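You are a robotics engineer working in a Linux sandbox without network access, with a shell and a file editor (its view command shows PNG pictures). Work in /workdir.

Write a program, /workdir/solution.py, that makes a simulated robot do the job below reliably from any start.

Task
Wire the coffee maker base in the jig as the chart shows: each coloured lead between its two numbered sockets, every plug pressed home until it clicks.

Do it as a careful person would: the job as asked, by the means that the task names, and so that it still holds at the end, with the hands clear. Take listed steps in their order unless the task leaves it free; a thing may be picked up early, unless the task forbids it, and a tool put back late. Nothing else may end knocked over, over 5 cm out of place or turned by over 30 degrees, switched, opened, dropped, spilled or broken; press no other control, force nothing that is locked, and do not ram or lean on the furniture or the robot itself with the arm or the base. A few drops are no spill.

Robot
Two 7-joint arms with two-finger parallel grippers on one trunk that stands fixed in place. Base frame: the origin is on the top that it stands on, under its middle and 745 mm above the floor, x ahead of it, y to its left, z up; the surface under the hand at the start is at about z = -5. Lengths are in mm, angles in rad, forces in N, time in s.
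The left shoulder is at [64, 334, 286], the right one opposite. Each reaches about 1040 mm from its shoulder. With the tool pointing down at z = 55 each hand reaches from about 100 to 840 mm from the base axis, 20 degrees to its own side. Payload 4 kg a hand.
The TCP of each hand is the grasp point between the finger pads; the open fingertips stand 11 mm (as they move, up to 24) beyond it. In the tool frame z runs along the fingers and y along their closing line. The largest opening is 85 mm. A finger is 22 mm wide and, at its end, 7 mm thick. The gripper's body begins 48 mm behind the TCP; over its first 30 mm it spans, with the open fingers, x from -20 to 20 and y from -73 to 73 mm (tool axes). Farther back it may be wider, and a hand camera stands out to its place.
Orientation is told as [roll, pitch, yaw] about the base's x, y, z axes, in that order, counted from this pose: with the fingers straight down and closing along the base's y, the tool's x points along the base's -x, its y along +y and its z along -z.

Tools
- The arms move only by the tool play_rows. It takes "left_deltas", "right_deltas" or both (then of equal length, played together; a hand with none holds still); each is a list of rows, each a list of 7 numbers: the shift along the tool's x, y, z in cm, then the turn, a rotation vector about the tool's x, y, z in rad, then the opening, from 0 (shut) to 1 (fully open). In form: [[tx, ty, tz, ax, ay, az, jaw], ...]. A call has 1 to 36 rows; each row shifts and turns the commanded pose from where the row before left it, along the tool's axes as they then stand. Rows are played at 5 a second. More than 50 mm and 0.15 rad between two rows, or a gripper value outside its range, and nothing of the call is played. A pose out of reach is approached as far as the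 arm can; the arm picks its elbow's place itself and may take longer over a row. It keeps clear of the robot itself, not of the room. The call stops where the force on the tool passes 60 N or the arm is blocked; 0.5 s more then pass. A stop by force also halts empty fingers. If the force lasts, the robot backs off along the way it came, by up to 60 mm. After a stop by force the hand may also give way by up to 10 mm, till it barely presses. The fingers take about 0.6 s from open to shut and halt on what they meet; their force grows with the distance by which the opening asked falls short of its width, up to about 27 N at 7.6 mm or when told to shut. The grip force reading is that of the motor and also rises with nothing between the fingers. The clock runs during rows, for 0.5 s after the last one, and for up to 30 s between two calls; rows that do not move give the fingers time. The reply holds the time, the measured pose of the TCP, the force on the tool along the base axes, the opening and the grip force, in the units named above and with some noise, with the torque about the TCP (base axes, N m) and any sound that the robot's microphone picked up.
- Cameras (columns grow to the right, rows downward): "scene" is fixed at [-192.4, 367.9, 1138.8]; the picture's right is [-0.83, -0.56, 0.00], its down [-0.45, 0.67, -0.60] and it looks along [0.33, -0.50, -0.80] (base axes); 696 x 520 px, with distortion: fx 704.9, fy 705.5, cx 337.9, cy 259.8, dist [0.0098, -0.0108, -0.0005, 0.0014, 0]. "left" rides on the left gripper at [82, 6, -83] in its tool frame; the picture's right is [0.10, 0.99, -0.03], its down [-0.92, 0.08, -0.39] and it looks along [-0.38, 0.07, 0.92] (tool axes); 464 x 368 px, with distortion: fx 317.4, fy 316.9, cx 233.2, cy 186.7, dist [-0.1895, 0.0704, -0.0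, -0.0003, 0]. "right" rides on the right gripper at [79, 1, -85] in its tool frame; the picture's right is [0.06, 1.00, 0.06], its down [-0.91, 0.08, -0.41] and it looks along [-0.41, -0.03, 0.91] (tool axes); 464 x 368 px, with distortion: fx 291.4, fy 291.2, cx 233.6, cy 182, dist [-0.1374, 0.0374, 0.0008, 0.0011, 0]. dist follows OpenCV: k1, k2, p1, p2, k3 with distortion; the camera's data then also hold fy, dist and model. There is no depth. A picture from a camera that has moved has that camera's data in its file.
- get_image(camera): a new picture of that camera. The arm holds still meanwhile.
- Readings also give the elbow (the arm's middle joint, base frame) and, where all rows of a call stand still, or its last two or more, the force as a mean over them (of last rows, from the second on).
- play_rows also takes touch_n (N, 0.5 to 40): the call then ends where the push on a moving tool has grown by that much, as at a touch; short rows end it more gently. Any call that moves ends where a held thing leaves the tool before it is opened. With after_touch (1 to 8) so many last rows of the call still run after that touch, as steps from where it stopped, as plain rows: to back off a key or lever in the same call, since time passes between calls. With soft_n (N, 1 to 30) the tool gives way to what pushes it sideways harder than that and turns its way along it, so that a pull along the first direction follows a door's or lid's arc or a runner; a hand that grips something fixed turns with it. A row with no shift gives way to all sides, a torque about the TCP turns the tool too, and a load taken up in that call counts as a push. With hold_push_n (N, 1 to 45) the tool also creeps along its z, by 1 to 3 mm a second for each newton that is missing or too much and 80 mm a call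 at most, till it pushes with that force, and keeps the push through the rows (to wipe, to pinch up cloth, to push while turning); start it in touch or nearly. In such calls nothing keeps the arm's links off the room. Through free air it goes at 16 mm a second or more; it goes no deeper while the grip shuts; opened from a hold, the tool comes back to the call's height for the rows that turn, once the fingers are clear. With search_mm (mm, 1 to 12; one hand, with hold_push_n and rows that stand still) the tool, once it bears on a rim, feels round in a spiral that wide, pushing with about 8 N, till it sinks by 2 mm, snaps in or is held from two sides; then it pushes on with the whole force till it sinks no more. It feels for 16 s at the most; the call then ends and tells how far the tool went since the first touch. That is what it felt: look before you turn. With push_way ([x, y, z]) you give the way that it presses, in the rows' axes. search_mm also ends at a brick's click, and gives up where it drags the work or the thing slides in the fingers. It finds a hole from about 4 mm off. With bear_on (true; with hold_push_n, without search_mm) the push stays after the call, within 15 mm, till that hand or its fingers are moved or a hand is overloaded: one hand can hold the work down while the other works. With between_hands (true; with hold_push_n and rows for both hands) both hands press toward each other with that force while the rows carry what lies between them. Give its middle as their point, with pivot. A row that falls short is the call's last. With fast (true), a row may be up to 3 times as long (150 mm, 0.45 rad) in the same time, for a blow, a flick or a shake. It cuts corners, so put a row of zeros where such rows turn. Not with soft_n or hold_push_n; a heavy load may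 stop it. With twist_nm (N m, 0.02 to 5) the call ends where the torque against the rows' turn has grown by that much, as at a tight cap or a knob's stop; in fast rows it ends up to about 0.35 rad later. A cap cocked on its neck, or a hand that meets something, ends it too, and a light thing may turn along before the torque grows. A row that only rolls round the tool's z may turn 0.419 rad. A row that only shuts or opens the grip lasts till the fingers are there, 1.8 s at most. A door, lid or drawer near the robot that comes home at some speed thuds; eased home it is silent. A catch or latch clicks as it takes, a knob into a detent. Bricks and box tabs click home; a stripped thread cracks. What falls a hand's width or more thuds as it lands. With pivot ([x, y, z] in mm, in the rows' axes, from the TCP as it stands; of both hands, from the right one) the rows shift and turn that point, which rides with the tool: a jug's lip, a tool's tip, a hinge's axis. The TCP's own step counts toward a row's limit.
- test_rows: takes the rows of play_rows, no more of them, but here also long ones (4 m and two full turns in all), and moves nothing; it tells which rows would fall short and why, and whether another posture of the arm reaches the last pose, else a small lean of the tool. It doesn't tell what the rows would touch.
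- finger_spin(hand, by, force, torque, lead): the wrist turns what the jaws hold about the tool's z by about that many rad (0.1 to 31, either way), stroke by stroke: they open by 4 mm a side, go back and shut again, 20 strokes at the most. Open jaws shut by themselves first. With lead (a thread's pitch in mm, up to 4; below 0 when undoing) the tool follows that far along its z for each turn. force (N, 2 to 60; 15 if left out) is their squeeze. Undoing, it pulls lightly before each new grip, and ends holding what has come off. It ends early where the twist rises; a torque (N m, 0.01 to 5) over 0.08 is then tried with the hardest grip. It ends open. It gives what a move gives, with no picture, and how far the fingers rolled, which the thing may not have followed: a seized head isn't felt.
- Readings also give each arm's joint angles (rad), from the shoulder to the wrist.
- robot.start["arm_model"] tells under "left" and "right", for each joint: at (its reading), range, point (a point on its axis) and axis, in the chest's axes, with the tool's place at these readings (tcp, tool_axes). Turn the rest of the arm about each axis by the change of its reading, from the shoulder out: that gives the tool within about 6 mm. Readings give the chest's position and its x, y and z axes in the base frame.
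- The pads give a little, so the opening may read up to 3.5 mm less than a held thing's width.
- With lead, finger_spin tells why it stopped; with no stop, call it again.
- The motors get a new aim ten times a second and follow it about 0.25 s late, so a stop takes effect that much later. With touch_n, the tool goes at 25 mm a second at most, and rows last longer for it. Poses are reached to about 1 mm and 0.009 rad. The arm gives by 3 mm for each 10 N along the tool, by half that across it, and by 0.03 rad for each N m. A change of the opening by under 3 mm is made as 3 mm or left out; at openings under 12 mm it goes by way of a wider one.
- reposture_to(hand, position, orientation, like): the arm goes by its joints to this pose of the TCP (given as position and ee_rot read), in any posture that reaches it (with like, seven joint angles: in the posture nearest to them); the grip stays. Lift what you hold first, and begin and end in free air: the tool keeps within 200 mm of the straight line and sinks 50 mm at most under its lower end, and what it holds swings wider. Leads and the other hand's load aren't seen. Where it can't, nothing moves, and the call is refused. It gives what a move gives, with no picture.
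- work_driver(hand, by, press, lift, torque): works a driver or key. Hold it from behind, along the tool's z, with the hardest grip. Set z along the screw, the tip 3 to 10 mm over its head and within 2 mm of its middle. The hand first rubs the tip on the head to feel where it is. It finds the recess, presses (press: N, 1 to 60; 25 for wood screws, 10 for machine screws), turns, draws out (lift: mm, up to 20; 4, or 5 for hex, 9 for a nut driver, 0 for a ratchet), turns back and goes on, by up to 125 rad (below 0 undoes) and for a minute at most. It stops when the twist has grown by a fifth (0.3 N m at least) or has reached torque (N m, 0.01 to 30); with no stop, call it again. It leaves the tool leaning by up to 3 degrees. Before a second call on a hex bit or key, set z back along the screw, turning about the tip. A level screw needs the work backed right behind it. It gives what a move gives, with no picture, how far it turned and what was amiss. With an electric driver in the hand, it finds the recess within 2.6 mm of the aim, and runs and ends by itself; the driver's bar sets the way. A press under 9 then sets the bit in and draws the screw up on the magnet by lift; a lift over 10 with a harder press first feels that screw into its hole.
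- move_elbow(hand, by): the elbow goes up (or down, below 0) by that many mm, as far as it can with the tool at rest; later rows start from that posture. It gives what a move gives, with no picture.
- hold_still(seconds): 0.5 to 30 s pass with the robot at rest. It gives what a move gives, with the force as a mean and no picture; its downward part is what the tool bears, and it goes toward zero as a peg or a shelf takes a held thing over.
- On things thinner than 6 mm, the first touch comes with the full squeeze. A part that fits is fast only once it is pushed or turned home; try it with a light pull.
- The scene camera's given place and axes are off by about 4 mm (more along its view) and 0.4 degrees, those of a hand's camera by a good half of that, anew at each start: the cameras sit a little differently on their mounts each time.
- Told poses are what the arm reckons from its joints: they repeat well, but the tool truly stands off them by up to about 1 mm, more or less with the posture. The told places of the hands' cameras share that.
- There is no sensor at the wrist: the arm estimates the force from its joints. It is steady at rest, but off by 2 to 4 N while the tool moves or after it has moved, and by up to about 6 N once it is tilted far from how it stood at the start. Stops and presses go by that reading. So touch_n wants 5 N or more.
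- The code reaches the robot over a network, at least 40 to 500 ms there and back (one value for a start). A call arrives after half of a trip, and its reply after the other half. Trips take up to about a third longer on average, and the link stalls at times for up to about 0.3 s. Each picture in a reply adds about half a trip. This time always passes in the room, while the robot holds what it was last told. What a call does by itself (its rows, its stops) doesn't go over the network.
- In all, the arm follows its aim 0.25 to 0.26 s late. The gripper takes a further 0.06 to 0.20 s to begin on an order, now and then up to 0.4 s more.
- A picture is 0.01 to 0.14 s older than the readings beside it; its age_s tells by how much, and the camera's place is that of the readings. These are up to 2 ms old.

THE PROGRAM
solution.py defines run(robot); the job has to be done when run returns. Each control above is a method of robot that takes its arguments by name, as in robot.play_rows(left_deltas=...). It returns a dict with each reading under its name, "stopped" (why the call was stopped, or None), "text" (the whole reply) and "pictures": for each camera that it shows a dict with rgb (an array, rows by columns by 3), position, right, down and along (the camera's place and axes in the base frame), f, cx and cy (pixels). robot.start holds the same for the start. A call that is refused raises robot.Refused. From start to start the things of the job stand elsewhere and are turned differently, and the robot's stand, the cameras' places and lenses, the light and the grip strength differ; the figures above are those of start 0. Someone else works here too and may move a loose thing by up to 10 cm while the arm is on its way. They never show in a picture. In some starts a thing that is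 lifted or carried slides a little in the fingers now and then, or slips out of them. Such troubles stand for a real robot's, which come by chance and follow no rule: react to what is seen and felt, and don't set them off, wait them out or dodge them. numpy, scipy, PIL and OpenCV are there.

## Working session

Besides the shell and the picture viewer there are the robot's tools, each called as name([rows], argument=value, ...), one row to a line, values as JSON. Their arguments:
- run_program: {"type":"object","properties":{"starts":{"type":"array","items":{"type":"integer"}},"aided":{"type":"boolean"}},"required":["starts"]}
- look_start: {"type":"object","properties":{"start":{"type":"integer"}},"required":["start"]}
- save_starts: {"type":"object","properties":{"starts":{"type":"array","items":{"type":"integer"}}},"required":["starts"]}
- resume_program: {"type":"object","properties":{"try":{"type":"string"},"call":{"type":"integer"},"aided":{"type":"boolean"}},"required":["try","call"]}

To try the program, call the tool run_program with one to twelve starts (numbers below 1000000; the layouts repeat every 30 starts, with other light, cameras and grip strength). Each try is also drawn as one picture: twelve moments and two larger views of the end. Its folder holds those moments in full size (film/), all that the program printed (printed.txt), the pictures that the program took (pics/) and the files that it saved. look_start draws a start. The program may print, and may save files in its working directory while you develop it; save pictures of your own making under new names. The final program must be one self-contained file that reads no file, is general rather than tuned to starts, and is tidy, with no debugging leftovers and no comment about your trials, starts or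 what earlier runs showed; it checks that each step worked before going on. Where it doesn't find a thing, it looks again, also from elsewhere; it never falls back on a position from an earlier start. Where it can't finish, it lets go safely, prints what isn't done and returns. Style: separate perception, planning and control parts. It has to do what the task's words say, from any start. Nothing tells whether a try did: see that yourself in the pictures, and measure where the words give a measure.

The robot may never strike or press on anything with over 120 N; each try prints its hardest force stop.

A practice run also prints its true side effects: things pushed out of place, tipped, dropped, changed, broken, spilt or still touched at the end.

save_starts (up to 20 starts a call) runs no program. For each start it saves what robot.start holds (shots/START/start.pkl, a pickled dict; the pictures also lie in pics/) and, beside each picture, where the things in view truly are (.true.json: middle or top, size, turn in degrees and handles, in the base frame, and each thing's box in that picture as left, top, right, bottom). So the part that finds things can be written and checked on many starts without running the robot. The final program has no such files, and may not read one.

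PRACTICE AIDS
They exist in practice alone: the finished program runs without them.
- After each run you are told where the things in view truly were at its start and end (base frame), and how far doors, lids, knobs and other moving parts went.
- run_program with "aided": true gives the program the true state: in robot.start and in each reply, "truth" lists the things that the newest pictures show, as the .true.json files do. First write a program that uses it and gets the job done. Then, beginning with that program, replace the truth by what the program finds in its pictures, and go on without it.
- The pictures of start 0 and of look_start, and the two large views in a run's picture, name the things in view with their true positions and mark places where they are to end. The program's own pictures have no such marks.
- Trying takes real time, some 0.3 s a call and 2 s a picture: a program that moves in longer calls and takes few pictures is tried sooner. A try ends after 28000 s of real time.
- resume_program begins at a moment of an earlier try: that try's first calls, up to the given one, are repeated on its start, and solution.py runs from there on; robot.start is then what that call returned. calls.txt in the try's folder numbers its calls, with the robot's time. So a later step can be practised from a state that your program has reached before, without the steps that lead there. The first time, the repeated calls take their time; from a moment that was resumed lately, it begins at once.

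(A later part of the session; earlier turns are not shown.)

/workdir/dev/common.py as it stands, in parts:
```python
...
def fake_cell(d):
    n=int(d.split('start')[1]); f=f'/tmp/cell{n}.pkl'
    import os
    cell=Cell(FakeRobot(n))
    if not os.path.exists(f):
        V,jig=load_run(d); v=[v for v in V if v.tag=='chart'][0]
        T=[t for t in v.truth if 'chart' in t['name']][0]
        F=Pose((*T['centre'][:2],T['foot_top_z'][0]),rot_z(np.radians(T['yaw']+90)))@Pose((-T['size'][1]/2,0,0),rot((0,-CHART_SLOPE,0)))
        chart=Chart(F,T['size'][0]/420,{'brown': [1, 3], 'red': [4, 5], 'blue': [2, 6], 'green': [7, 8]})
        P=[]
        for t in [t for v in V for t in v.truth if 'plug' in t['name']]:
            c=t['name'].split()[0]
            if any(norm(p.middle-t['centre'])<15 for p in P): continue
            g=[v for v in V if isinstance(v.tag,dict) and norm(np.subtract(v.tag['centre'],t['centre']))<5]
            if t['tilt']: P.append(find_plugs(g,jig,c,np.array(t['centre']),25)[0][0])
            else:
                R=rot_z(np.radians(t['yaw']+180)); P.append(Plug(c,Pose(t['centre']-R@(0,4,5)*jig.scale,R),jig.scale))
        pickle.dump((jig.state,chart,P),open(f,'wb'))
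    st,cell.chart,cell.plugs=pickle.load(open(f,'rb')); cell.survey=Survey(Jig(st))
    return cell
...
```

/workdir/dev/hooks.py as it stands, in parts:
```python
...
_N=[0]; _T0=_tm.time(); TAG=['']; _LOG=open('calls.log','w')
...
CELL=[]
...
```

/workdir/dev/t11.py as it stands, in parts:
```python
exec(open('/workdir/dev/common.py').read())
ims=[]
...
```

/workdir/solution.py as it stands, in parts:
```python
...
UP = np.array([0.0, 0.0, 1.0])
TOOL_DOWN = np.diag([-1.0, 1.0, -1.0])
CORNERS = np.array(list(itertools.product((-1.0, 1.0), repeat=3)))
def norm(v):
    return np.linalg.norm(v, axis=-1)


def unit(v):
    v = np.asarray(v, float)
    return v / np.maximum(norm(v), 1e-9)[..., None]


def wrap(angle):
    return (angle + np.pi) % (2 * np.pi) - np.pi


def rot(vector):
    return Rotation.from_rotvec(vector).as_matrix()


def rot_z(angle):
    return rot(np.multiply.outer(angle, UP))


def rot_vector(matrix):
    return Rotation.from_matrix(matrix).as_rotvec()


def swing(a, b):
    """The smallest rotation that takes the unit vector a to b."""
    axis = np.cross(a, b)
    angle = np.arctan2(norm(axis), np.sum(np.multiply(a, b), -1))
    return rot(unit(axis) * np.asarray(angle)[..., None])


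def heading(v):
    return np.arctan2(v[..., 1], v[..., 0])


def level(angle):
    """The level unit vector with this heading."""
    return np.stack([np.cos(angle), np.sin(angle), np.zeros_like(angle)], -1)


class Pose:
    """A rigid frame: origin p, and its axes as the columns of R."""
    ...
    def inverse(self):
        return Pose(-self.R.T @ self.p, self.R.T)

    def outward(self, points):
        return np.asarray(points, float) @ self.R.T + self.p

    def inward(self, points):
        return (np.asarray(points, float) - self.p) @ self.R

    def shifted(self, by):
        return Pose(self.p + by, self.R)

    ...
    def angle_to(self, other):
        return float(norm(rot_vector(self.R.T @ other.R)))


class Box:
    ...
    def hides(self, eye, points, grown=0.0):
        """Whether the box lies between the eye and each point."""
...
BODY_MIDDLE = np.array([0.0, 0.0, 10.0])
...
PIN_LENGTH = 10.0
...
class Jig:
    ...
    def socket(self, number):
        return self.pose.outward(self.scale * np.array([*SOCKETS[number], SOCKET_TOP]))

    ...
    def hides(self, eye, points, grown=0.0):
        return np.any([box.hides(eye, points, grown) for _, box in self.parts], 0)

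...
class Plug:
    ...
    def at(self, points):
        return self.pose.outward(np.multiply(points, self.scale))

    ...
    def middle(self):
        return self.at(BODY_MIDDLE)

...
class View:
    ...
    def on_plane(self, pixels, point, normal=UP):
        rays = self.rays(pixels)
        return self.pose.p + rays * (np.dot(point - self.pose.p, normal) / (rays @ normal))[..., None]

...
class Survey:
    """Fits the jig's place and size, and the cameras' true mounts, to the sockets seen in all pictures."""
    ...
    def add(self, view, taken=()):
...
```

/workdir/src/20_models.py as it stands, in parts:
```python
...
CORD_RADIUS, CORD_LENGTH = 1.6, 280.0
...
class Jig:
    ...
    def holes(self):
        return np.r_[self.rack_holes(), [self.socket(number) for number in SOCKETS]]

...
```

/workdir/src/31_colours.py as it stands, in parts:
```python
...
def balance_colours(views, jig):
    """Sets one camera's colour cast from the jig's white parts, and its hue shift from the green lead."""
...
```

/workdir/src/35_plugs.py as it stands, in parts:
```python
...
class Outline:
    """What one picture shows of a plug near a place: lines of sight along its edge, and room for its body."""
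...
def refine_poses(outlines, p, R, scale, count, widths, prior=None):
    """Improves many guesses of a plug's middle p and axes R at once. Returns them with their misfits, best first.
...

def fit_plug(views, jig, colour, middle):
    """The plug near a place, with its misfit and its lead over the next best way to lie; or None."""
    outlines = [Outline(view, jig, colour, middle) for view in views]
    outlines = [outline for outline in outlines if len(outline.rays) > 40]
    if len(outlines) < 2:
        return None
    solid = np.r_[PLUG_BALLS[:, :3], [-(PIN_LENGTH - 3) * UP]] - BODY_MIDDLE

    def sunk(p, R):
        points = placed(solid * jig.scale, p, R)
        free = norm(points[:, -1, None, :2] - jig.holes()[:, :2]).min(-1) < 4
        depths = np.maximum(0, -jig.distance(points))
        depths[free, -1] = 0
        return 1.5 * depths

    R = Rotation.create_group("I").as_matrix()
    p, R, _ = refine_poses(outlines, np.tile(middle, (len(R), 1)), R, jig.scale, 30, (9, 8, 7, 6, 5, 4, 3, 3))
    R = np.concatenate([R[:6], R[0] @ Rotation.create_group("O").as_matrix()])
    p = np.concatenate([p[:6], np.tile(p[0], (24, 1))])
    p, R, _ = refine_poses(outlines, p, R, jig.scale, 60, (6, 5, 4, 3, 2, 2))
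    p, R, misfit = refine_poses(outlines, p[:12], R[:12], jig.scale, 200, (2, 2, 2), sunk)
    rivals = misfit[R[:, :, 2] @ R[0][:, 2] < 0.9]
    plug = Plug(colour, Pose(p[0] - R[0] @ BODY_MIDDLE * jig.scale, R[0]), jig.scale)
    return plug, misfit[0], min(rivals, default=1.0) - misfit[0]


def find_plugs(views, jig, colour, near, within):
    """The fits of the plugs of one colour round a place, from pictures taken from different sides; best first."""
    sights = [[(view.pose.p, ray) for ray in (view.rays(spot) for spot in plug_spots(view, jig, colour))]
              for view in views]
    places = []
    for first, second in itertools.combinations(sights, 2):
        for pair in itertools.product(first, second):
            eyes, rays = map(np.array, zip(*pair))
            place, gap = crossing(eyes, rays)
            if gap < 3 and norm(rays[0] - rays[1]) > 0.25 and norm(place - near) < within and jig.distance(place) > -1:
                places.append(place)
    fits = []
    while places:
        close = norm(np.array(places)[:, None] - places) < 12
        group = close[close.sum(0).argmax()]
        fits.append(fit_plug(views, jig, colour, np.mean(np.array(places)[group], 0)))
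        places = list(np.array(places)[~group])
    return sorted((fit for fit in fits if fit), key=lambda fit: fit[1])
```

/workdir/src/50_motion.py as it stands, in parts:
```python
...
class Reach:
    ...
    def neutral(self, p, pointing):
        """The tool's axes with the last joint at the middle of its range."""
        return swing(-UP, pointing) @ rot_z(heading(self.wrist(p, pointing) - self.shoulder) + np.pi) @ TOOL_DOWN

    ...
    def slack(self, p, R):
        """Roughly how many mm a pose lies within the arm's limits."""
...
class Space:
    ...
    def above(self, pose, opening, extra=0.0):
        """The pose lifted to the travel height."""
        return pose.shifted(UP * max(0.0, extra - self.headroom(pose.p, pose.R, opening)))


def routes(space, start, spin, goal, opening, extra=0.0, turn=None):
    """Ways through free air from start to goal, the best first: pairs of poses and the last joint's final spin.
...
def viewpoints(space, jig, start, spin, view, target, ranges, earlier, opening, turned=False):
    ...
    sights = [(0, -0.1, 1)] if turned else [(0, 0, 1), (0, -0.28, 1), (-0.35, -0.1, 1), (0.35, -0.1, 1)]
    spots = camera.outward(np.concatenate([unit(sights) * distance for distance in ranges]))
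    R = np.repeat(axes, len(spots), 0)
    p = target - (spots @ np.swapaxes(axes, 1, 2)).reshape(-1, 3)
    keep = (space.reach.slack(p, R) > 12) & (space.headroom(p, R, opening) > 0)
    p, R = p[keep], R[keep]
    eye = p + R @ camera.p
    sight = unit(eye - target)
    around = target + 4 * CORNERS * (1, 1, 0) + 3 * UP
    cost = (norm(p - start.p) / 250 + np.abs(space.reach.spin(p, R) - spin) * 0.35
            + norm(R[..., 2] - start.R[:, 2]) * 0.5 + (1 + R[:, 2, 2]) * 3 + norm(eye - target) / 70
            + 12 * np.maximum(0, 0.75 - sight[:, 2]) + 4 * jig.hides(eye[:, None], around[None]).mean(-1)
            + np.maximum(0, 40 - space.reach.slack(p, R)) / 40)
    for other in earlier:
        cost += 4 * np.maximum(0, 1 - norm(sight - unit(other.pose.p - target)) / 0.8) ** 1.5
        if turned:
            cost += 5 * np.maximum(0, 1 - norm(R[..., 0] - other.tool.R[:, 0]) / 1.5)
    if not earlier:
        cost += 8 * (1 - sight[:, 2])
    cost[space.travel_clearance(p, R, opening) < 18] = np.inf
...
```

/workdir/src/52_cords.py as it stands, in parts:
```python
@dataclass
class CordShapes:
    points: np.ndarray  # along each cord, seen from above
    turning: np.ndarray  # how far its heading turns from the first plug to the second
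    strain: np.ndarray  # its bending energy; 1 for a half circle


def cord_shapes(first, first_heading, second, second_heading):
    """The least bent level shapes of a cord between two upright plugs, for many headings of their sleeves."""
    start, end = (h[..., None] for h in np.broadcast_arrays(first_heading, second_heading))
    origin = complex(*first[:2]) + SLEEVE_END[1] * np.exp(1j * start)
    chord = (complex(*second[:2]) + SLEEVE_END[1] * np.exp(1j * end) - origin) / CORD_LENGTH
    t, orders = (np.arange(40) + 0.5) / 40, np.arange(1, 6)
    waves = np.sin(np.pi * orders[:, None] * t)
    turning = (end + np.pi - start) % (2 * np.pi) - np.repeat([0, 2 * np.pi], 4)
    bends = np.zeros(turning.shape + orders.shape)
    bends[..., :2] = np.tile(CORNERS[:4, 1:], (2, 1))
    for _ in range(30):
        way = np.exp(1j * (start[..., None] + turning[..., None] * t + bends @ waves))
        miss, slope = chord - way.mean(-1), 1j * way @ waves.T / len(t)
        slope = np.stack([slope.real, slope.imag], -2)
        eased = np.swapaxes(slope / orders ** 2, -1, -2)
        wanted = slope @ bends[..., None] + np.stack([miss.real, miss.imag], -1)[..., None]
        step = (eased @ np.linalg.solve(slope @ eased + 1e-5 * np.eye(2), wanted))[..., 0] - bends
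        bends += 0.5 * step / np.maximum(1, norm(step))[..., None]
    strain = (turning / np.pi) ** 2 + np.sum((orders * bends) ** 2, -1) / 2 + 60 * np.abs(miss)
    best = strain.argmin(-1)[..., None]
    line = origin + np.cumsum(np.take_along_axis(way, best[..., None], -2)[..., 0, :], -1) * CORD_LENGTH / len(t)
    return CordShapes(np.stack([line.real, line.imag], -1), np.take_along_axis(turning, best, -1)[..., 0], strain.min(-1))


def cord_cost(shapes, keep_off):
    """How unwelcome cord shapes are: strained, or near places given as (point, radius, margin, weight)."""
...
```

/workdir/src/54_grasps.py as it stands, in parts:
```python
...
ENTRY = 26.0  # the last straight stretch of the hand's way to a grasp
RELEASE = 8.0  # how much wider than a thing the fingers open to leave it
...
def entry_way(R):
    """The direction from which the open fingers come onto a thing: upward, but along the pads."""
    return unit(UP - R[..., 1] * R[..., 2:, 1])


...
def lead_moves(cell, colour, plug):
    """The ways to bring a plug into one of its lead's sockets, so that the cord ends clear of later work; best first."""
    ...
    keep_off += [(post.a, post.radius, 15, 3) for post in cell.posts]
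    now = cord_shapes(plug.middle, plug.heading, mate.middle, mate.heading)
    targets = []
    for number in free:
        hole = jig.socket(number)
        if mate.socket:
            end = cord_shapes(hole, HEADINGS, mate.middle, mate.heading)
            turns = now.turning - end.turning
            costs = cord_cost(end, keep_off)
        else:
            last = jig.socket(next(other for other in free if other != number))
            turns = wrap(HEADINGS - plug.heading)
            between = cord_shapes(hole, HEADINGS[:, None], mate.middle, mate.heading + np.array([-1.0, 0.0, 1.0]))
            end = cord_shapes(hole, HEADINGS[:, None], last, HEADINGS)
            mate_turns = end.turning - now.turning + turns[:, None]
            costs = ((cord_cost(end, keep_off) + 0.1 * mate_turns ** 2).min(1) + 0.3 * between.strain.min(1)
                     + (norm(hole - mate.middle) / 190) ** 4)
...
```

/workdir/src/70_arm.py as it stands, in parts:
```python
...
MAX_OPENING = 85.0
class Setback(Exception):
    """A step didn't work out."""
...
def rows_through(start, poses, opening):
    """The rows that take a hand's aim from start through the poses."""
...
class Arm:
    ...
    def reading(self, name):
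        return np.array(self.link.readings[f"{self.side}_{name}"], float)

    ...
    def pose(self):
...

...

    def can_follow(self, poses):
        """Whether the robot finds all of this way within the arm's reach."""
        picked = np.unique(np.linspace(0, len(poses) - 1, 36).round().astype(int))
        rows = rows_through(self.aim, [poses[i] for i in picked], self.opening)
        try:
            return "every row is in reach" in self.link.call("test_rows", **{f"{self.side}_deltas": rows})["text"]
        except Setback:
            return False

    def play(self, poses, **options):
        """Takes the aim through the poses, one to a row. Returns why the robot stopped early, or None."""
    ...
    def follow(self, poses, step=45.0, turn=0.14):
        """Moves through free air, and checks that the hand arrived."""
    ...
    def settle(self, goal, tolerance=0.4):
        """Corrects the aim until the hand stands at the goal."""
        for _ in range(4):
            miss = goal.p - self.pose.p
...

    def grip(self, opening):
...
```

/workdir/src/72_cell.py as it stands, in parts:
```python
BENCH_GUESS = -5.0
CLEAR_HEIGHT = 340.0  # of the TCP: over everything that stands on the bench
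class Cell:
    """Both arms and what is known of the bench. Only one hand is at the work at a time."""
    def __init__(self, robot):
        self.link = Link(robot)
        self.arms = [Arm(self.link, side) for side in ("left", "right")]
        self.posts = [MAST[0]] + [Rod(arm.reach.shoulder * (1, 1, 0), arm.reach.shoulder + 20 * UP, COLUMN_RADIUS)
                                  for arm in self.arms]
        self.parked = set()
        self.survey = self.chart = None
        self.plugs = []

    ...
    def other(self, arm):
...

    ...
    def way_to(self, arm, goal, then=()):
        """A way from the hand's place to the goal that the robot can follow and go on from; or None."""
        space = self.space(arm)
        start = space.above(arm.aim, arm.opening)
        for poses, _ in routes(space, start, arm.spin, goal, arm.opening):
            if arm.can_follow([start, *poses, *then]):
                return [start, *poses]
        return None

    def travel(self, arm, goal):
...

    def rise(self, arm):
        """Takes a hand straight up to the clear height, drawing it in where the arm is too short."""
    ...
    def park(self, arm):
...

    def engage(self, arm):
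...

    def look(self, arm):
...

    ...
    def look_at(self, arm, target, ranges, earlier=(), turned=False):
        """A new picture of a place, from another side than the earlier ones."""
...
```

View /workdir/dev/m1.png

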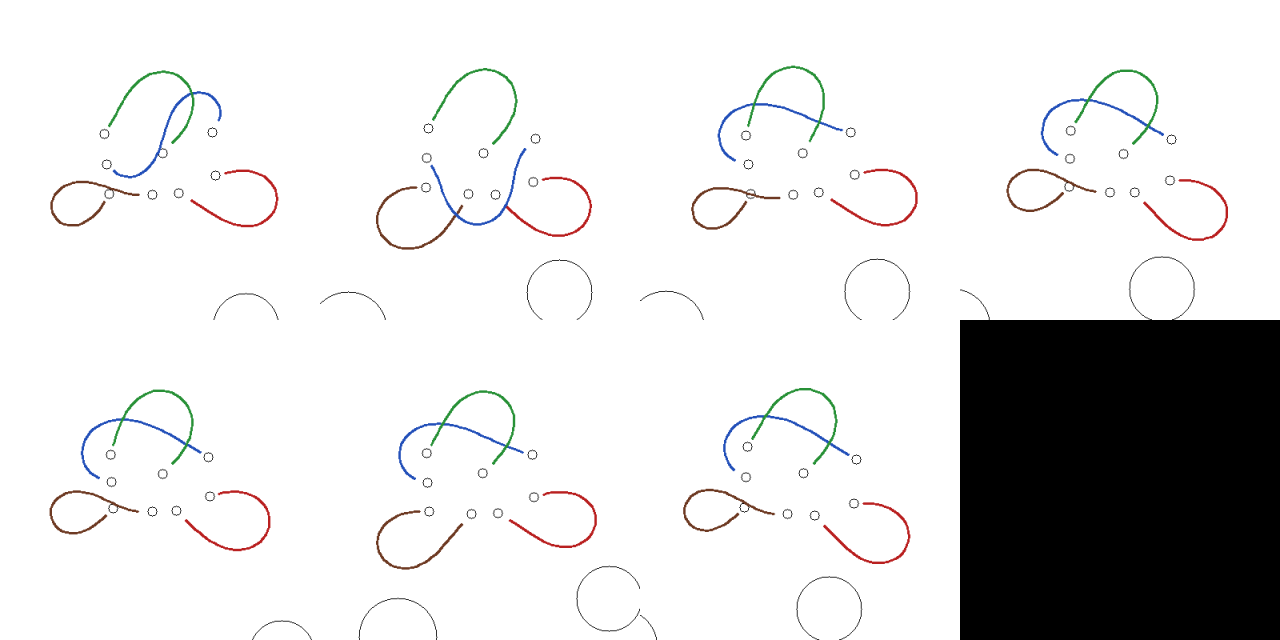

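```bash
cd /workdir && python3 - <<'E'
s=open('/workdir/src/52_cords.py').read()
a=s.index("    strain = (turning / np.pi)")
s=s[:a]+'''    strain = (turning / np.pi) ** 2 + np.sum((orders * bends) ** 2, -1) / 2 + 60 * np.abs(miss)
    return CordShapes(origin[..., None] + np.cumsum(way, -1) * CORD_LENGTH / len(t), turning, strain, (first, second))


'''
a=s.index("def cord_shapes")
s='''@dataclass
class CordShapes:
    """For each of many cases, the several shapes in which a cord could come to rest, seen from above."""
    lines: np.ndarray  # points along each shape, as x + iy
    turnings: np.ndarray  # how far its heading turns from the first plug to the second
    strains: np.ndarray  # its bending energy; 1 for a half circle
    ends: tuple

    @property
    def strain(self):
        return self.strains.min(-1)

    @property
    def turning(self):
        return np.take_along_axis(self.turnings, self.strains.argmin(-1)[..., None], -1)[..., 0]

    def cost(self, keep_off):
        """How unwelcome each case is: strained, or likely near places given as (point, radius, margin, weight)."""
        def nearness(lines, point, radius, margin, weight):
            gap = np.abs(lines - complex(*point[:2])).min(-1) - radius
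            return weight * (np.exp(-(np.maximum(gap, 0) / margin) ** 2) - np.minimum(gap, 0) / 40)

        costs = (sum(nearness(self.lines, *place) for place in keep_off)
                 + sum(nearness(self.lines[..., 5:-5], end, 8, 14, 1.5) for end in self.ends))
        return 0.6 * self.strain + np.max(costs * np.exp(2 * (self.strain[..., None] - self.strains)), -1)


'''+s[a:].replace("The least bent level shapes","The level shapes")
open('/workdir/src/52_cords.py','w').write(s)
s=open('/workdir/src/54_grasps.py').read()
s=s.replace("cord_cost(end, keep_off)","end.cost(keep_off)")
open('/workdir/src/54_grasps.py','w').write(s)

s=open('/workdir/src/70_arm.py').read()
a=s.index("    def can_follow"); b=s.index("        try:\n            return \"every")
s=s[:a]+'''    def can_follow(self, *legs):
        """Whether the robot finds all of these ways, one after the other, within the arm's reach."""
        stride = 1 + sum(map(len, legs)) // (36 - len(legs))
        rows = rows_through(self.aim, [pose for leg in legs for pose in leg[::-stride][::-1]], self.opening)
'''+s[b:]
open('/workdir/src/70_arm.py','w').write(s)

s=open('/workdir/src/35_plugs.py').read()
s=s.replace('''    rivals = misfit[R[:, :, 2] @ R[0][:, 2] < 0.9]
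    plug = Plug(colour, Pose(p[0] - R[0] @ BODY_MIDDLE * jig.scale, R[0]), jig.scale)
    return plug, misfit[0], min(rivals, default=1.0) - misfit[0]
''','''    lead = min(misfit[R[:, :, 2] @ R[0][:, 2] < 0.9], default=1.0) - misfit[0]
    seats = jig.holes() + BODY_MIDDLE * jig.scale
    seat = seats[norm(seats - p[0]).argmin()]
    if norm(seat - p[0]) < 3.5 and abs(R[0][2, 2]) > 0.97:
        upright = rot_z(heading(R[0][:, 1]) - np.pi / 2)
        seated = refine_poses(outlines, seat[None], upright[None], jig.scale, 200, (3, 2, 2),
                              staying(Pose(seat, upright), (1.0, 1.0, 0.05), (0.002, 0.002, 1.0)))
        if seated[2][0] < misfit[0] + 0.1:
            (p, R, misfit), lead = seated, 1.0
    return Sighting(plug_at(colour, p[0], R[0], jig.scale), misfit[0], lead, sum(o.seen for o in outlines))


def follow_plug(view, jig, plug, shift, turn):
    """A known plug as one more picture shows it, if it has shifted and turned by about so much; or None."""
    outline = Outline(view, jig, plug.colour, plug.middle)
    if len(outline.rays) < 25:
        return None
    p, R, misfit = refine_poses([outline], plug.middle[None], plug.pose.R[None], plug.scale, 200, (8, 6, 4, 3, 2, 2),
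                                staying(Pose(plug.middle, plug.pose.R), shift, turn))
    return Sighting(plug_at(plug.colour, p[0], R[0], plug.scale), misfit[0], 0.0, outline.seen)
''').replace('''def fit_plug(views, jig, colour, middle):
    """The plug near a place, with its misfit and its lead over the next best way to lie; or None."""''','''def staying(frame, shift, turn):
    """The prior that a plug's middle and axes are those of a frame, to within a shift and a turn along its axes."""
    return lambda p, R: 3 * np.concatenate([frame.inward(p) / shift, rot_vector(frame.R.T @ R) / turn], -1)


def plug_at(colour, middle, R, scale):
    return Plug(colour, Pose(middle - R @ BODY_MIDDLE * scale, R), scale)


@dataclass
class Sighting:
    plug: Plug
    misfit: float  # about the share of the edges round it that it leaves unexplained
    lead: float  # by how much the next best way to lie fits worse
    views: float  # how many unhidden views that amounts to

    @property
    def sure(self):
        return self.misfit < 0.4 and self.lead > 0.06 and self.views > (1.5 if self.lead >= 1 else 2.4)


def fit_plug(views, jig, colour, middle):
    """The sighting of a plug near a place, however it lies; or None."""''').replace("key=lambda fit: fit[1])","key=lambda fit: fit.misfit)").replace("The fits of the plugs","The sightings of the plugs")
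open('/workdir/src/35_plugs.py','w').write(s)

s=open('/workdir/src/50_motion.py').read()
s=s.replace("around = target + 4 * CORNERS * (1, 1, 0) + 3 * UP","around = target + 8 * level(np.arange(8) * np.pi / 4) + 4 * UP").replace("+ 4 * jig.hides(","+ 10 * jig.hides(")
open('/workdir/src/50_motion.py','w').write(s)

s=open('/workdir/src/72_cell.py').read()
s=s.replace("arm.can_follow([start, *poses, *then])","arm.can_follow([start], poses, *then)")
open('/workdir/src/72_cell.py','w').write(s)
s=open('/workdir/dev/common.py').read()
s=s.replace("25)[0][0])","25)[0].plug)")
open('/workdir/dev/common.py','w').write(s)
E
cat > src/74_scout.py <<'E'
CLOSE, WIDE = (170, 195, 230), (270, 310)  # distances to look from


class Scout:
    """Takes the hands' cameras about to find the jig, the chart and the plugs."""

    def __init__(self, cell):
        self.cell = cell

    def find_jig(self):
        cell, (left, right) = self.cell, self.cell.arms
        for arm in cell.arms:
            cell.rise(arm)
        for arm, place in ((left, (230, -190)), (left, (330, -40)), (right, (380, -330)), (left, (330, 150))):
            cell.engage(arm)
            if cell.travel(arm, Pose((*place, CLEAR_HEIGHT), TOOL_DOWN)):
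                jig = find_jig(arm.look(), BENCH_GUESS)
                if jig is not None:
                    survey = Survey(jig)
                    survey.add(arm.view)
                    if survey.views:
                        cell.survey = survey
                        return
        raise Setback("the jig wasn't found")

    def read_chart(self):
        cell, (left, right) = self.cell, self.cell.arms
        for arm, place, yaw, pitch in ((left, (10, 30), 0, 0.6), (left, (10, -60), 0, 0.7), (left, (10, 120), 0, 0.7),
                                       (left, (0, 0), -0.4, 0.6), (left, (0, 0), 0.4, 0.6), (right, (30, 60), 0, 0.5)):
            cell.engage(arm)
            p = cell.jig.pose.outward((*place, CLEAR_HEIGHT - cell.jig.bench))
            if cell.travel(arm, Pose(p, rot_z(yaw) @ rot((0, -pitch, 0)) @ TOOL_DOWN)):
                cell.chart = read_chart(arm.look(), cell.jig.bench)
                if cell.chart is not None:
                    return
        raise Setback("the chart couldn't be read")

    def calibrate(self, arm):
        """Looks at the sockets from several sides, which shows where they are and how the camera sits."""
        cell = self.cell
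        views = [view for view in cell.survey.views if view.mount is arm.mount]
        while len(views) < 4 or (len(views) < 8 and arm.mount.doubt > 0.8):
            views.append(cell.look_at(arm, cell.jig.socket(8), (200, 240, 290), views, turned=True))
        balance_colours(views, cell.jig)
        note('cal', arm.side, len(views), cell.jig.state, arm.mount.doubt, arm.mount.cast, arm.mount.hue_shift)  #D

    def handiest(self, place):
        """The arms, with the one first that looks at a place most easily."""
        over = place + 120 * UP

        def ease(arm):
            return min(arm.reach.slack(over, arm.reach.neutral(over, -UP)), 20) - 30 * (arm in self.cell.parked)

        return sorted(self.cell.arms, key=ease, reverse=True)

    def record(self, sighting):
        """Notes where a plug is. Returns the plug's record."""
        cell, seen = self.cell, sighting.plug
        same = [plug for plug in cell.plugs if plug.colour == seen.colour]
        plug = min(same, key=lambda plug: norm(plug.middle - seen.middle), default=None)
        if plug is None or norm(plug.middle - seen.middle) > 12:
            if len(same) < 2:
                cell.plugs.append(seen)
                return seen
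            plug = min(same, key=lambda plug: (plug.socket > 0, norm(plug.middle - seen.middle)))
        if not plug.socket:
            plug.pose = seen.pose
        return plug

    def search(self, colours, first=()):
        """Looks round until both plugs of each of these colours are on record."""
        cell, jig = self.cell, self.cell.jig

        def missing():
            return [colour for colour in colours if sum(plug.colour == colour for plug in cell.plugs) < 2]

        rounds = [(0, -165), (0, 165), (0, 0), (-110, -140), (110, -140), (110, 140), (-110, 140), (-130, 0),
                  (0, -280), (0, 280)]
        for place in [*first, *(jig.pose.outward((*spot, 25)) for spot in rounds)]:
            views = []
            for _ in range(3):
                if not missing():
                    return
                try:
                    views.append(cell.look_at(self.handiest(place)[0], place, WIDE, views))
                except Setback:
                    break
                for colour in missing():
                    for sighting in find_plugs(views, cell.jig, colour, place, 250):
                        note('search', colour, cell.jig.pose.inward(sighting.plug.middle), sighting.misfit)  #D
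                        if sighting.misfit < 0.5 and colour in missing():
                            self.record(sighting)
                if len(views) > 1 and not any(plug.colour in missing() for plug in cell.plugs):
                    break
        if missing():
            raise Setback(f"not both plugs were found of: {', '.join(missing())}")

    def measure(self, plug, arm):
        """Finds how a plug lies, from close by. If it has gone, it is taken off the record."""
        cell, views, best = self.cell, [], None
        mates = [other for other in cell.plugs if other.colour == plug.colour and other is not plug]
        while len(views) < (5 if best else 3) and not (best and best.sure):
            views.append(cell.look_at(arm, best.plug.middle if best else plug.middle, CLOSE, views))
            best = next((sighting for sighting in find_plugs(views[-4:], cell.jig, plug.colour, plug.middle, 30)
                         if sighting.misfit < 0.6
                         and all(norm(sighting.plug.middle - mate.middle) > 11 for mate in mates)), None)
        if best is None:
            cell.plugs.remove(plug)
            cell.lost_at = [plug.middle]
            raise Setback(f"a {plug.colour} plug is no longer where it was")
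        note('measure', arm.side, len(views), best.misfit, best.lead, best.views, truly(best.plug))  #D
        plug.pose = best.plug.pose


E
cat > src/76_fitter.py <<'E'
FEEL, PUSH, HARDEST = 8.0, 30.0, 50.0  # forces: to feel for a hole, to push a plug in, and the most ever used


class Fitter:
    """Takes plugs up and presses them into their holes."""

    def __init__(self, cell):
        self.cell = cell

    def way_for(self, move):
        """The way to over the plug, if the robot can do the whole move after it; else None."""
        arm, space = move.arm, self.cell.space(move.arm, move.plug)
        grasp, home = move.plug.pose @ move.hold, move.goal @ move.hold
        entry = grasp.shifted(ENTRY * entry_way(grasp.R))
        lifted, over = (space.above(pose, move.plug.width, CARRY) for pose in (grasp, home))
        spin = arm.reach.spin(lifted.p, lifted.R)
        for carry, _ in routes(space, lifted, spin, over, move.plug.width, CARRY, move.turn):
            then = [entry], [grasp], [lifted], carry, [home.shifted(-10 * UP)]
            way = self.cell.way_to(arm, space.above(entry, arm.opening), then)
            if way is not None:
                return way
        return None

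    def pick(self, move, way):
        """Takes the plug up. Returns its pose in the tool's frame."""
        cell, arm, plug = self.cell, move.arm, move.plug
        arm.opening = move.opening
        grasp = plug.pose @ move.hold
        arm.follow(way)
        arm.follow([grasp.shifted(ENTRY * entry_way(grasp.R))], step=20)
        again = follow_plug(arm.look(), cell.jig, plug, 2.0, 0.1)
        note('entry', again and (again.misfit, again.views, grasp.R.T @ (again.plug.middle - plug.middle), again.plug.pose.angle_to(plug.pose)))  #D
        arm.follow([grasp.shifted(2 * entry_way(grasp.R))], step=8)
        arm.settle(grasp.shifted(2 * entry_way(grasp.R)), 0.6)
        arm.play([arm.aim.shifted(-2 * entry_way(grasp.R))])
        held = arm.pose.inverse() @ plug.pose
        arm.grip(0.0)
        note('grip', arm.width, plug.width, arm.force, arm.reading('grasp_force'))  #D
        if abs(arm.width - plug.width) > 3.5:
            raise Setback(f"the fingers missed the {plug.colour} plug")
        squeezed = held.R[:, np.abs(held.R[1]).argmax()]
        R = swing(squeezed, np.array([0, np.sign(squeezed[1]), 0])) @ held.R
        held = plug_at(plug.colour, held.outward(BODY_MIDDLE * plug.scale) * (1, 0, 1), R, plug.scale).pose
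        arm.follow([cell.space(arm).above(arm.aim, plug.width, CARRY)], step=15)
        return held

    def in_hand(self, arm, plug, held):
        plug.pose = arm.pose @ held
        again = follow_plug(self.cell.look(arm), self.cell.jig, plug, 2.0, 0.05)
        note('in hand', arm.width, again and (again.misfit, again.views, arm.pose.R.T @ (again.plug.middle - plug.middle), again.plug.pose.angle_to(plug.pose)), truly(plug))  #D

    def carry(self, move, held):
        arm, space = move.arm, self.cell.space(move.arm, move.plug)
        home = move.goal @ held.inverse()
        over = space.above(home, move.plug.width, CARRY)
        for turn in (move.turn, None):
            for way, _ in routes(space, arm.aim, arm.spin, over, move.plug.width, CARRY, turn):
                if arm.can_follow(way, [home]):
                    arm.follow(way, step=18, turn=0.1)
                    return
        raise Setback(f"no way to carry the {move.plug.colour} plug")

    def press(self, arm, floor, force, step):
        """Goes straight down until the push has grown by force, or the aim is at the height floor."""
        drops = np.arange(step, arm.aim.p[2] - floor + step, step)[:36]
        arm.play([arm.aim.shifted(-drop * UP) for drop in drops], touch_n=force)

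    def insert(self, move, held):
        cell, arm, plug = self.cell, move.arm, move.plug
        pin = PIN_LENGTH * plug.scale
        home = move.goal @ held.inverse()
        arm.follow([home.shifted((pin + 16) * UP)], step=12)
        self.in_hand(arm, plug, held)
        hole = cell.jig.socket(move.socket)
        if move.socket in arm.view.sockets:
            note('socket', arm.view.on_plane(arm.view.sockets[move.socket], hole) - hole)  #D
        home = Pose(hole, move.goal.R) @ held.inverse()
        across = unit(home.R[:, 1] * (1, 1, 0))
        for x, y in ((0, 0), (2, 0), (-2, 0), (0, 2), (0, -2), (4, 0), (-4, 0)):
            start = home.shifted((pin + 2.5) * UP + x * np.cross(across, UP) + y * across)
            arm.follow([start], step=6)
            arm.settle(start)
            heard, free = len(cell.link.sounds), arm.aim
            self.press(arm, home.p[2] - 8, FEEL, 1.0)
            note('feel', (x, y), arm.pose.p - home.p, pin, arm.force, truly(Plug(plug.colour, arm.pose @ held, plug.scale)))  #D
            self.press(arm, home.p[2] - 25, PUSH, 1.5)
            note('push', arm.pose.p - home.p, arm.force, cell.link.sounds[heard:])  #D
            if cell.link.sounds[heard:]:
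                plug.pose, plug.socket = Pose(hole, move.goal.R), move.socket
                arm.play([free.shifted(-(pin + 2.5) * UP)])
                return
            arm.play([free])
        raise Setback("no click")

    def let_go(self, arm):
        arm.grip(min(arm.width + RELEASE, MAX_OPENING))
        arm.follow([self.cell.space(arm).above(arm.aim, arm.opening)], step=20)


E
cat > src/80_job.py <<'E'
class Job:
    def __init__(self, robot):
        self.cell = Cell(robot)
        self.scout, self.fitter = Scout(self.cell), Fitter(self.cell)

    def fit_one(self, colour):
        cell, scout, fitter = self.cell, self.scout, self.fitter
        scout.search([colour], cell.lost_at)
        free = [plug for plug in cell.plugs if plug.colour == colour and not plug.socket]
        moves = sorted((move for plug in free for move in lead_moves(cell, colour, plug)), key=lambda move: move.cost)
        if not moves:
            raise Setback("no move")
        plug = moves[0].plug
        scout.measure(plug, moves[0].arm)
        for move in lead_moves(cell, colour, plug):
            cell.engage(move.arm)
            way = fitter.way_for(move)
            note('MOVE' if way else 'no way', colour, show(move, cell.jig))  #D
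            if way is not None:
                try:
                    held = fitter.pick(move, way)
                    fitter.in_hand(move.arm, plug, held)
                    fitter.carry(move, held)
                    fitter.insert(move, held)
                finally:
                    fitter.let_go(move.arm)
                return
        raise Setback("no move")

    def run(self):
        cell, scout = self.cell, self.scout
        scout.find_jig()
        scout.read_chart()
        for arm in cell.arms:
            scout.calibrate(arm)
        scout.search(list(cell.chart.wiring))
        for colour in cell.chart.wiring:
            for _ in range(4):
                if sum(plug.colour == colour and plug.socket > 0 for plug in cell.plugs) == 2:
                    break
                try:
                    self.fit_one(colour)
                except Setback as setback:
                    print(setback)
                    note('SETBACK', setback)  #D
        print(sorted(plug.socket for plug in cell.plugs))
        for arm in cell.arms:
            cell.park(arm)


def run(robot):
    Job(robot).run()
E
sed -i 's/^        self.plugs = \[\]$/        self.plugs, self.lost_at = [], []/' src/72_cell.py
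sed -i 's/^RELEASE = 8.0.*/&\nCARRY = 12.0  # how much higher than an empty hand a full one travels/' src/54_grasps.py
cat >> dev/hooks.py <<'E'
_NOTES=open('notes.log','w')
def _fmt(x):
    if isinstance(x,(float,np.floating)): return f'{x:.2f}'
    if isinstance(x,np.ndarray): return '['+' '.join(f'{v:.2f}' if np.abs(x).max()<1.2 else f'{v:.1f}' for v in x.ravel())+']'
    if isinstance(x,tuple): return '('+' '.join(map(_fmt,x))+')'
    return str(x)
def note(*a): print(f'#{_N[0]}',*map(_fmt,a),file=_NOTES,flush=True)
def truly(plug):
    T=[t for t in CELL[0].link.readings.get('truth') or [] if t['name']==plug.colour+' plug']
    if not T: return ''
    c=plug.at((0,4,5)); t=min(T,key=lambda t:norm(c-t['centre'])); R=plug.pose.R
    return f"err{_fmt(c-t['centre'])} yaw{np.degrees(wrap(heading(R[:,0])+np.pi-np.radians(t['yaw']))):.0f} tilt{np.degrees(plug.tilt):.0f}/{t['tilt']}"
def show(m,jig):
    a=m.plug.pose@m.hold; b=m.goal@m.hold
    return f"{m.cost:.1f} {m.arm.side[0]} x{jig.pose.inward(m.plug.middle)[0]:.0f}>{m.socket} h{np.degrees(heading(m.goal.R[:,1])):.0f} {'y' if abs(m.hold.R[1,1])>.5 else 'x'} t{np.degrees(np.arccos(min(1,-a.R[2,2]))):.0f}/{np.degrees(np.arccos(min(1,-b.R[2,2]))):.0f} turn{m.turn and round(np.degrees(m.turn))}"
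E
cat > dev/build.sh <<'E'
#!/bin/bash
# build.sh [extra files]: dev build; with no extra files: final build without the #D lines
cd /workdir
if [ $# -eq 0 ]; then cat src/*.py | grep -v '#D$' > solution.py; else cat src/*.py "$@" > solution.py; fi
python3 -c "import ast;ast.parse(open('solution.py').read())"
E
echo 'def note(*a): print(*a)' >> dev/common.py
dev/build.sh dev/hooks.py
```

```text
(no output)
```

run_program(starts=[1,3,4,13,14,22], aided=true)

```text
start 1: the program ran to its end; ended at 631 s after 358 calls; force stops 0; side effects: none; picture: runs/010_start1/film.png
truly, at the start (base frame, mm): brown lead middle [260.0, 72.0, 9.0]; brown plug middle [234.0, -9.0, 21.0], turned 178.0 degrees; brown plug middle [280.0, -10.0, 21.0], turned 178.0 degrees; blue lead middle [360.0, 68.0, 9.0]; blue plug middle [334.0, -12.0, 21.0], turned 178.0 degrees; blue plug middle [380.0, -14.0, 21.0], turned 178.0 degrees; red lead middle [239.0, -448.0, 9.0]; red plug middle [220.0, -366.0, 21.0], turned -2.0 degrees; red plug middle [266.0, -368.0, 21.0], turned -2.0 degrees; green lead middle [340.0, -452.0, 9.0]; green plug middle [320.0, -370.0, 21.0], turned -2.0 degrees; green plug middle [366.0, -372.0, 21.0], turned -2.0 degrees; crate middle [350.0, -694.0, 36.0], turned -21.0 degrees; wiring chart middle [588.0, -263.0, 130.0], turned -80.0 degrees; crate middle [659.0, -719.0, 36.0], turned -101.0 degrees
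truly, at the end (base frame, mm): brown lead middle [215.0, -93.0, 33.0]; brown plug middle [244.0, -171.0, 52.0], turned -120.0 degrees; brown plug middle [257.0, -129.0, 33.0], turned -174.0 degrees; blue lead middle [371.0, -143.0, 44.0]; blue plug middle [305.0, -105.0, 52.0], turned 150.0 degrees; blue plug middle [334.0, -271.0, 52.0], turned 150.0 degrees; red lead middle [193.0, -293.0, 32.0]; red plug middle [243.0, -216.0, 52.0], turned -60.0 degrees; red plug middle [264.0, -276.0, 52.0], turned -30.0 degrees; green lead middle [347.0, -227.0, 50.0]; green plug middle [313.0, -199.0, 52.0], turned 45.0 degrees; green plug middle [352.0, -114.0, 52.0], turned 45.0 degrees; crate middle [414.0, 358.0, 36.0], turned 6.0 degrees; crate middle [350.0, -694.0, 36.0], turned -21.0 degrees; crate middle [709.0, 284.0, 62.0], turned -91.0 degrees
no click
a brown plug is no longer where it was
no move
[0, 2, 3, 4, 5, 6, 7, 8]

start 3: the program ran to its end; ended at 556 s after 297 calls; force stops 0; side effects: none; picture: runs/010_start3/film.png
truly, at the start (base frame, mm): brown lead middle [288.0, 83.0, 3.0]; brown plug middle [256.0, 4.0, 16.0], turned 174.0 degrees; brown plug middle [304.0, -1.0, 16.0], turned 174.0 degrees; blue lead middle [394.0, 72.0, 3.0]; blue plug middle [363.0, -6.0, 16.0], turned 174.0 degrees; blue plug middle [411.0, -11.0, 16.0], turned 174.0 degrees; red lead middle [236.0, -436.0, 3.0]; red plug middle [220.0, -353.0, 16.0], turned -6.0 degrees; red plug middle [269.0, -358.0, 16.0], turned -6.0 degrees; green lead middle [343.0, -447.0, 3.0]; green plug middle [327.0, -363.0, 16.0], turned -6.0 degrees; green plug middle [375.0, -368.0, 16.0], turned -6.0 degrees; wiring chart middle [557.0, -205.0, 120.0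], turned -95.0 degrees; crate middle [324.0, -726.0, 27.0], turned -16.0 degrees
truly, at the end (base frame, mm): brown lead middle [226.0, -64.0, 29.0]; brown plug middle [261.0, -156.0, 49.0], turned 180.0 degrees; brown plug middle [273.0, -88.0, 49.0], turned -135.0 degrees; blue lead middle [305.0, -185.0, 50.0]; blue plug middle [344.0, -269.0, 49.0], turned -180.0 degrees; blue plug middle [321.0, -98.0, 49.0], turned -60.0 degrees; red lead middle [196.0, -279.0, 31.0]; red plug middle [253.0, -205.0, 49.0], turned -60.0 degrees; red plug middle [272.0, -270.0, 49.0], turned -45.0 degrees; green lead middle [359.0, -224.0, 46.0]; green plug middle [327.0, -193.0, 49.0], turned 15.0 degrees; green plug middle [375.0, -104.0, 49.0], turned 30.0 degrees; crate middle [465.0, 354.0, 27.0], turned -3.0 degrees; crate middle [324.0, -726.0, 27.0], turned -16.0 degrees
[1, 2, 3, 4, 5, 6, 7, 8]

start 4: the program ran to its end; ended at 1100 s after 732 calls; force stops 0; side effects: none; picture: runs/010_start4/film.png
truly, at the start (base frame, mm): brown lead middle [273.0, 55.0, 5.0]; brown plug middle [257.0, -28.0, 18.0], turned -175.0 degrees; brown plug middle [304.0, -24.0, 18.0], turned -175.0 degrees; blue lead middle [375.0, 64.0, 5.0]; blue plug middle [359.0, -19.0, 18.0], turned -175.0 degrees; blue plug middle [406.0, -15.0, 18.0], turned -175.0 degrees; red lead middle [318.0, -464.0, 5.0]; red plug middle [288.0, -385.0, 18.0], turned 5.0 degrees; red plug middle [334.0, -381.0, 18.0], turned 5.0 degrees; green lead middle [420.0, -455.0, 5.0]; green plug middle [390.0, -376.0, 18.0], turned 5.0 degrees; green plug middle [436.0, -372.0, 18.0], turned 5.0 degrees; wiring chart middle [612.0, -110.0, 127.0], turned -99.0 degrees; crate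 middle [448.0, -740.0, 28.0], turned 6.0 degrees; crate middle [755.0, -589.0, 28.0], turned -83.0 degrees
truly, at the end (base frame, mm): brown lead middle [239.0, -102.0, 28.0]; brown plug middle [290.0, -184.0, 51.0], turned -165.0 degrees; brown plug middle [290.0, -119.0, 50.0], turned -120.0 degrees; blue lead middle [420.0, -124.0, 26.0]; blue plug middle [341.0, -114.0, 50.0], turned 164.0 degrees; blue plug middle [415.0, -242.0, 25.0], turned 176.0 degrees; red lead middle [279.0, -331.0, 32.0]; red plug middle [293.0, -234.0, 51.0], turned -29.0 degrees; red plug middle [324.0, -292.0, 49.0], turned 15.0 degrees; green lead middle [432.0, -210.0, 43.0]; green plug middle [361.0, -206.0, 49.0], turned 60.0 degrees; green plug middle [390.0, -114.0, 50.0], turned 90.0 degrees; crate middle [407.0, 341.0, 28.0], turned 12.0 degrees; crate middle [448.0, -740.0, 28.0], turned 6.0 degrees; crate middle [694.0, 321.0, 53.0], turned -84.0 degrees
the left hand didn't arrive (out of reach)
a brown plug is no longer where it was
not both plugs were found of: brown
no click
a red plug is no longer where it was
not both plugs were found of: red
the right hand didn't arrive (out of reach)
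no click
a blue plug is no longer where it was
the right hand didn't arrive (out of reach)
the left hand didn't arrive (out of reach)
[1, 2, 5, 7, 8]

start 13: the program ran to its end; ended at 573 s after 338 calls; force stops 0; side effects: none; picture: runs/010_start13/film.png
truly, at the start (base frame, mm): brown lead middle [274.0, 46.0, 5.0]; brown plug middle [256.0, -37.0, 17.0], turned -176.0 degrees; brown plug middle [303.0, -34.0, 17.0], turned -176.0 degrees; blue lead middle [378.0, 52.0, 5.0]; blue plug middle [360.0, -30.0, 17.0], turned -176.0 degrees; blue plug middle [408.0, -27.0, 17.0], turned -176.0 degrees; red lead middle [307.0, -474.0, 5.0]; red plug middle [279.0, -395.0, 17.0], turned 4.0 degrees; red plug middle [326.0, -392.0, 17.0], turned 4.0 degrees; green lead middle [412.0, -468.0, 5.0]; green plug middle [383.0, -388.0, 17.0], turned 4.0 degrees; green plug middle [430.0, -385.0, 17.0], turned 4.0 degrees; wiring chart middle [638.0, -124.0, 123.0], turned -83.0 degrees; crate middle [467.0, -739.0, 27.0], turned -8.0 degrees
truly, at the end (base frame, mm): brown lead middle [239.0, -110.0, 28.0]; brown plug middle [287.0, -194.0, 49.0], turned 180.0 degrees; brown plug middle [287.0, -127.0, 49.0], turned -121.0 degrees; blue lead middle [333.0, -216.0, 47.0]; blue plug middle [386.0, -291.0, 49.0], turned 180.0 degrees; red lead middle [282.0, -343.0, 32.0]; red plug middle [288.0, -245.0, 49.0], turned -30.0 degrees; red plug middle [319.0, -303.0, 49.0], turned 30.0 degrees; green lead middle [393.0, -243.0, 46.0]; green plug middle [357.0, -219.0, 49.0], turned 43.0 degrees; green plug middle [388.0, -127.0, 49.0], turned 45.0 degrees; crate middle [331.0, 332.0, 27.0], turned 4.0 degrees; crate middle [467.0,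 -739.0, 27.0], turned -8.0 degrees
[1, 2, 3, 4, 5, 6, 7, 8]

start 14: the program ran to its end; ended at 593 s after 300 calls; force stops 0; side effects: none; picture: runs/010_start14/film.png
truly, at the start (base frame, mm): brown lead middle [250.0, 29.0, 1.0]; brown plug middle [224.0, -50.0, 12.0], turned 176.0 degrees; brown plug middle [266.0, -53.0, 12.0], turned 176.0 degrees; blue lead middle [342.0, 23.0, 1.0]; blue plug middle [316.0, -56.0, 12.0], turned 176.0 degrees; blue plug middle [358.0, -59.0, 12.0], turned 176.0 degrees; red lead middle [218.0, -489.0, 1.0]; red plug middle [202.0, -407.0, 12.0], turned -4.0 degrees; red plug middle [244.0, -410.0, 12.0], turned -4.0 degrees; green lead middle [310.0, -494.0, 1.0]; green plug middle [294.0, -413.0, 12.0], turned -4.0 degrees; green plug middle [336.0, -415.0, 12.0], turned -4.0 degrees; wiring chart middle [515.0, -219.0, 132.0], turned -99.0 degrees; crate middle [271.0, -764.0, 26.0], turned -29.0 degrees; crate middle [640.0, -755.0, 26.0], turned -92.0 degrees
truly, at the end (base frame, mm): brown lead middle [177.0, -136.0, 16.0]; brown plug middle [229.0, -214.0, 40.0], turned -120.0 degrees; brown plug middle [240.0, -152.0, 40.0], turned -150.0 degrees; blue lead middle [348.0, -187.0, 31.0]; blue plug middle [286.0, -154.0, 40.0], turned 165.0 degrees; blue plug middle [310.0, -308.0, 40.0], turned 150.0 degrees; red lead middle [204.0, -352.0, 26.0]; red plug middle [229.0, -257.0, 40.0], turned -15.0 degrees; red plug middle [247.0, -312.0, 40.0], turned 0.0 degrees; green lead middle [330.0, -272.0, 38.0]; green plug middle [292.0, -241.0, 40.0], turned 44.0 degrees; green plug middle [329.0, -163.0, 40.0], turned 45.0 degrees; crate middle [271.0, -764.0, 26.0], turned -29.0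 degrees
[1, 2, 3, 4, 5, 6, 7, 8]

start 22: the program ran to its end; ended at 752 s after 412 calls; force stops 0; side effects: none; picture: runs/010_start22/film.png
truly, at the start (base frame, mm): brown lead middle [204.0, -35.0, 1.0]; brown plug middle [175.0, -114.0, 13.0], turned 175.0 degrees; brown plug middle [220.0, -118.0, 13.0], turned 175.0 degrees; blue lead middle [303.0, -43.0, 1.0]; blue plug middle [274.0, -122.0, 13.0], turned 175.0 degrees; blue plug middle [319.0, -125.0, 13.0], turned 176.0 degrees; red lead middle [162.0, -553.0, 1.0]; red plug middle [146.0, -471.0, 13.0], turned -5.0 degrees; red plug middle [192.0, -475.0, 13.0], turned -4.0 degrees; green lead middle [262.0, -561.0, 1.0]; green plug middle [246.0, -479.0, 13.0], turned -5.0 degrees; green plug middle [291.0, -483.0, 13.0], turned -4.0 degrees; wiring chart middle [503.0, -365.0, 116.0], turned -73.0 degrees; crate middle [647.0, 131.0, 95.0], turned -95.0 degrees; crate middle [549.0, -763.0, 91.0], turned -88.0 degrees
truly, at the end (base frame, mm): brown lead middle [146.0, -185.0, 22.0]; brown plug middle [182.0, -275.0, 45.0], turned 180.0 degrees; brown plug middle [191.0, -212.0, 43.0], turned -135.0 degrees; blue lead middle [301.0, -253.0, 36.0]; blue plug middle [262.0, -380.0, 44.0], turned 165.0 degrees; red lead middle [148.0, -416.0, 29.0]; red plug middle [179.0, -323.0, 44.0], turned 0.0 degrees; red plug middle [195.0, -382.0, 43.0], turned -15.0 degrees; green lead middle [282.0, -336.0, 41.0]; green plug middle [246.0, -306.0, 43.0], turned 60.0 degrees; green plug middle [285.0, -225.0, 43.0], turned 15.0 degrees; crate middle [358.0, 263.0, 24.0], turned -6.0 degrees; crate middle [647.0, 131.0, 95.0], turned -95.0 degrees; crate middle [213.0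, -856.0, 24.0], turned -9.0 degrees; crate middle [549.0, -763.0, 91.0], turned -88.0 degrees
the left hand didn't arrive (out of reach)
a brown plug is no longer where it was
not both plugs were found of: brown
[1, 2, 4, 5, 6, 7, 8]
```

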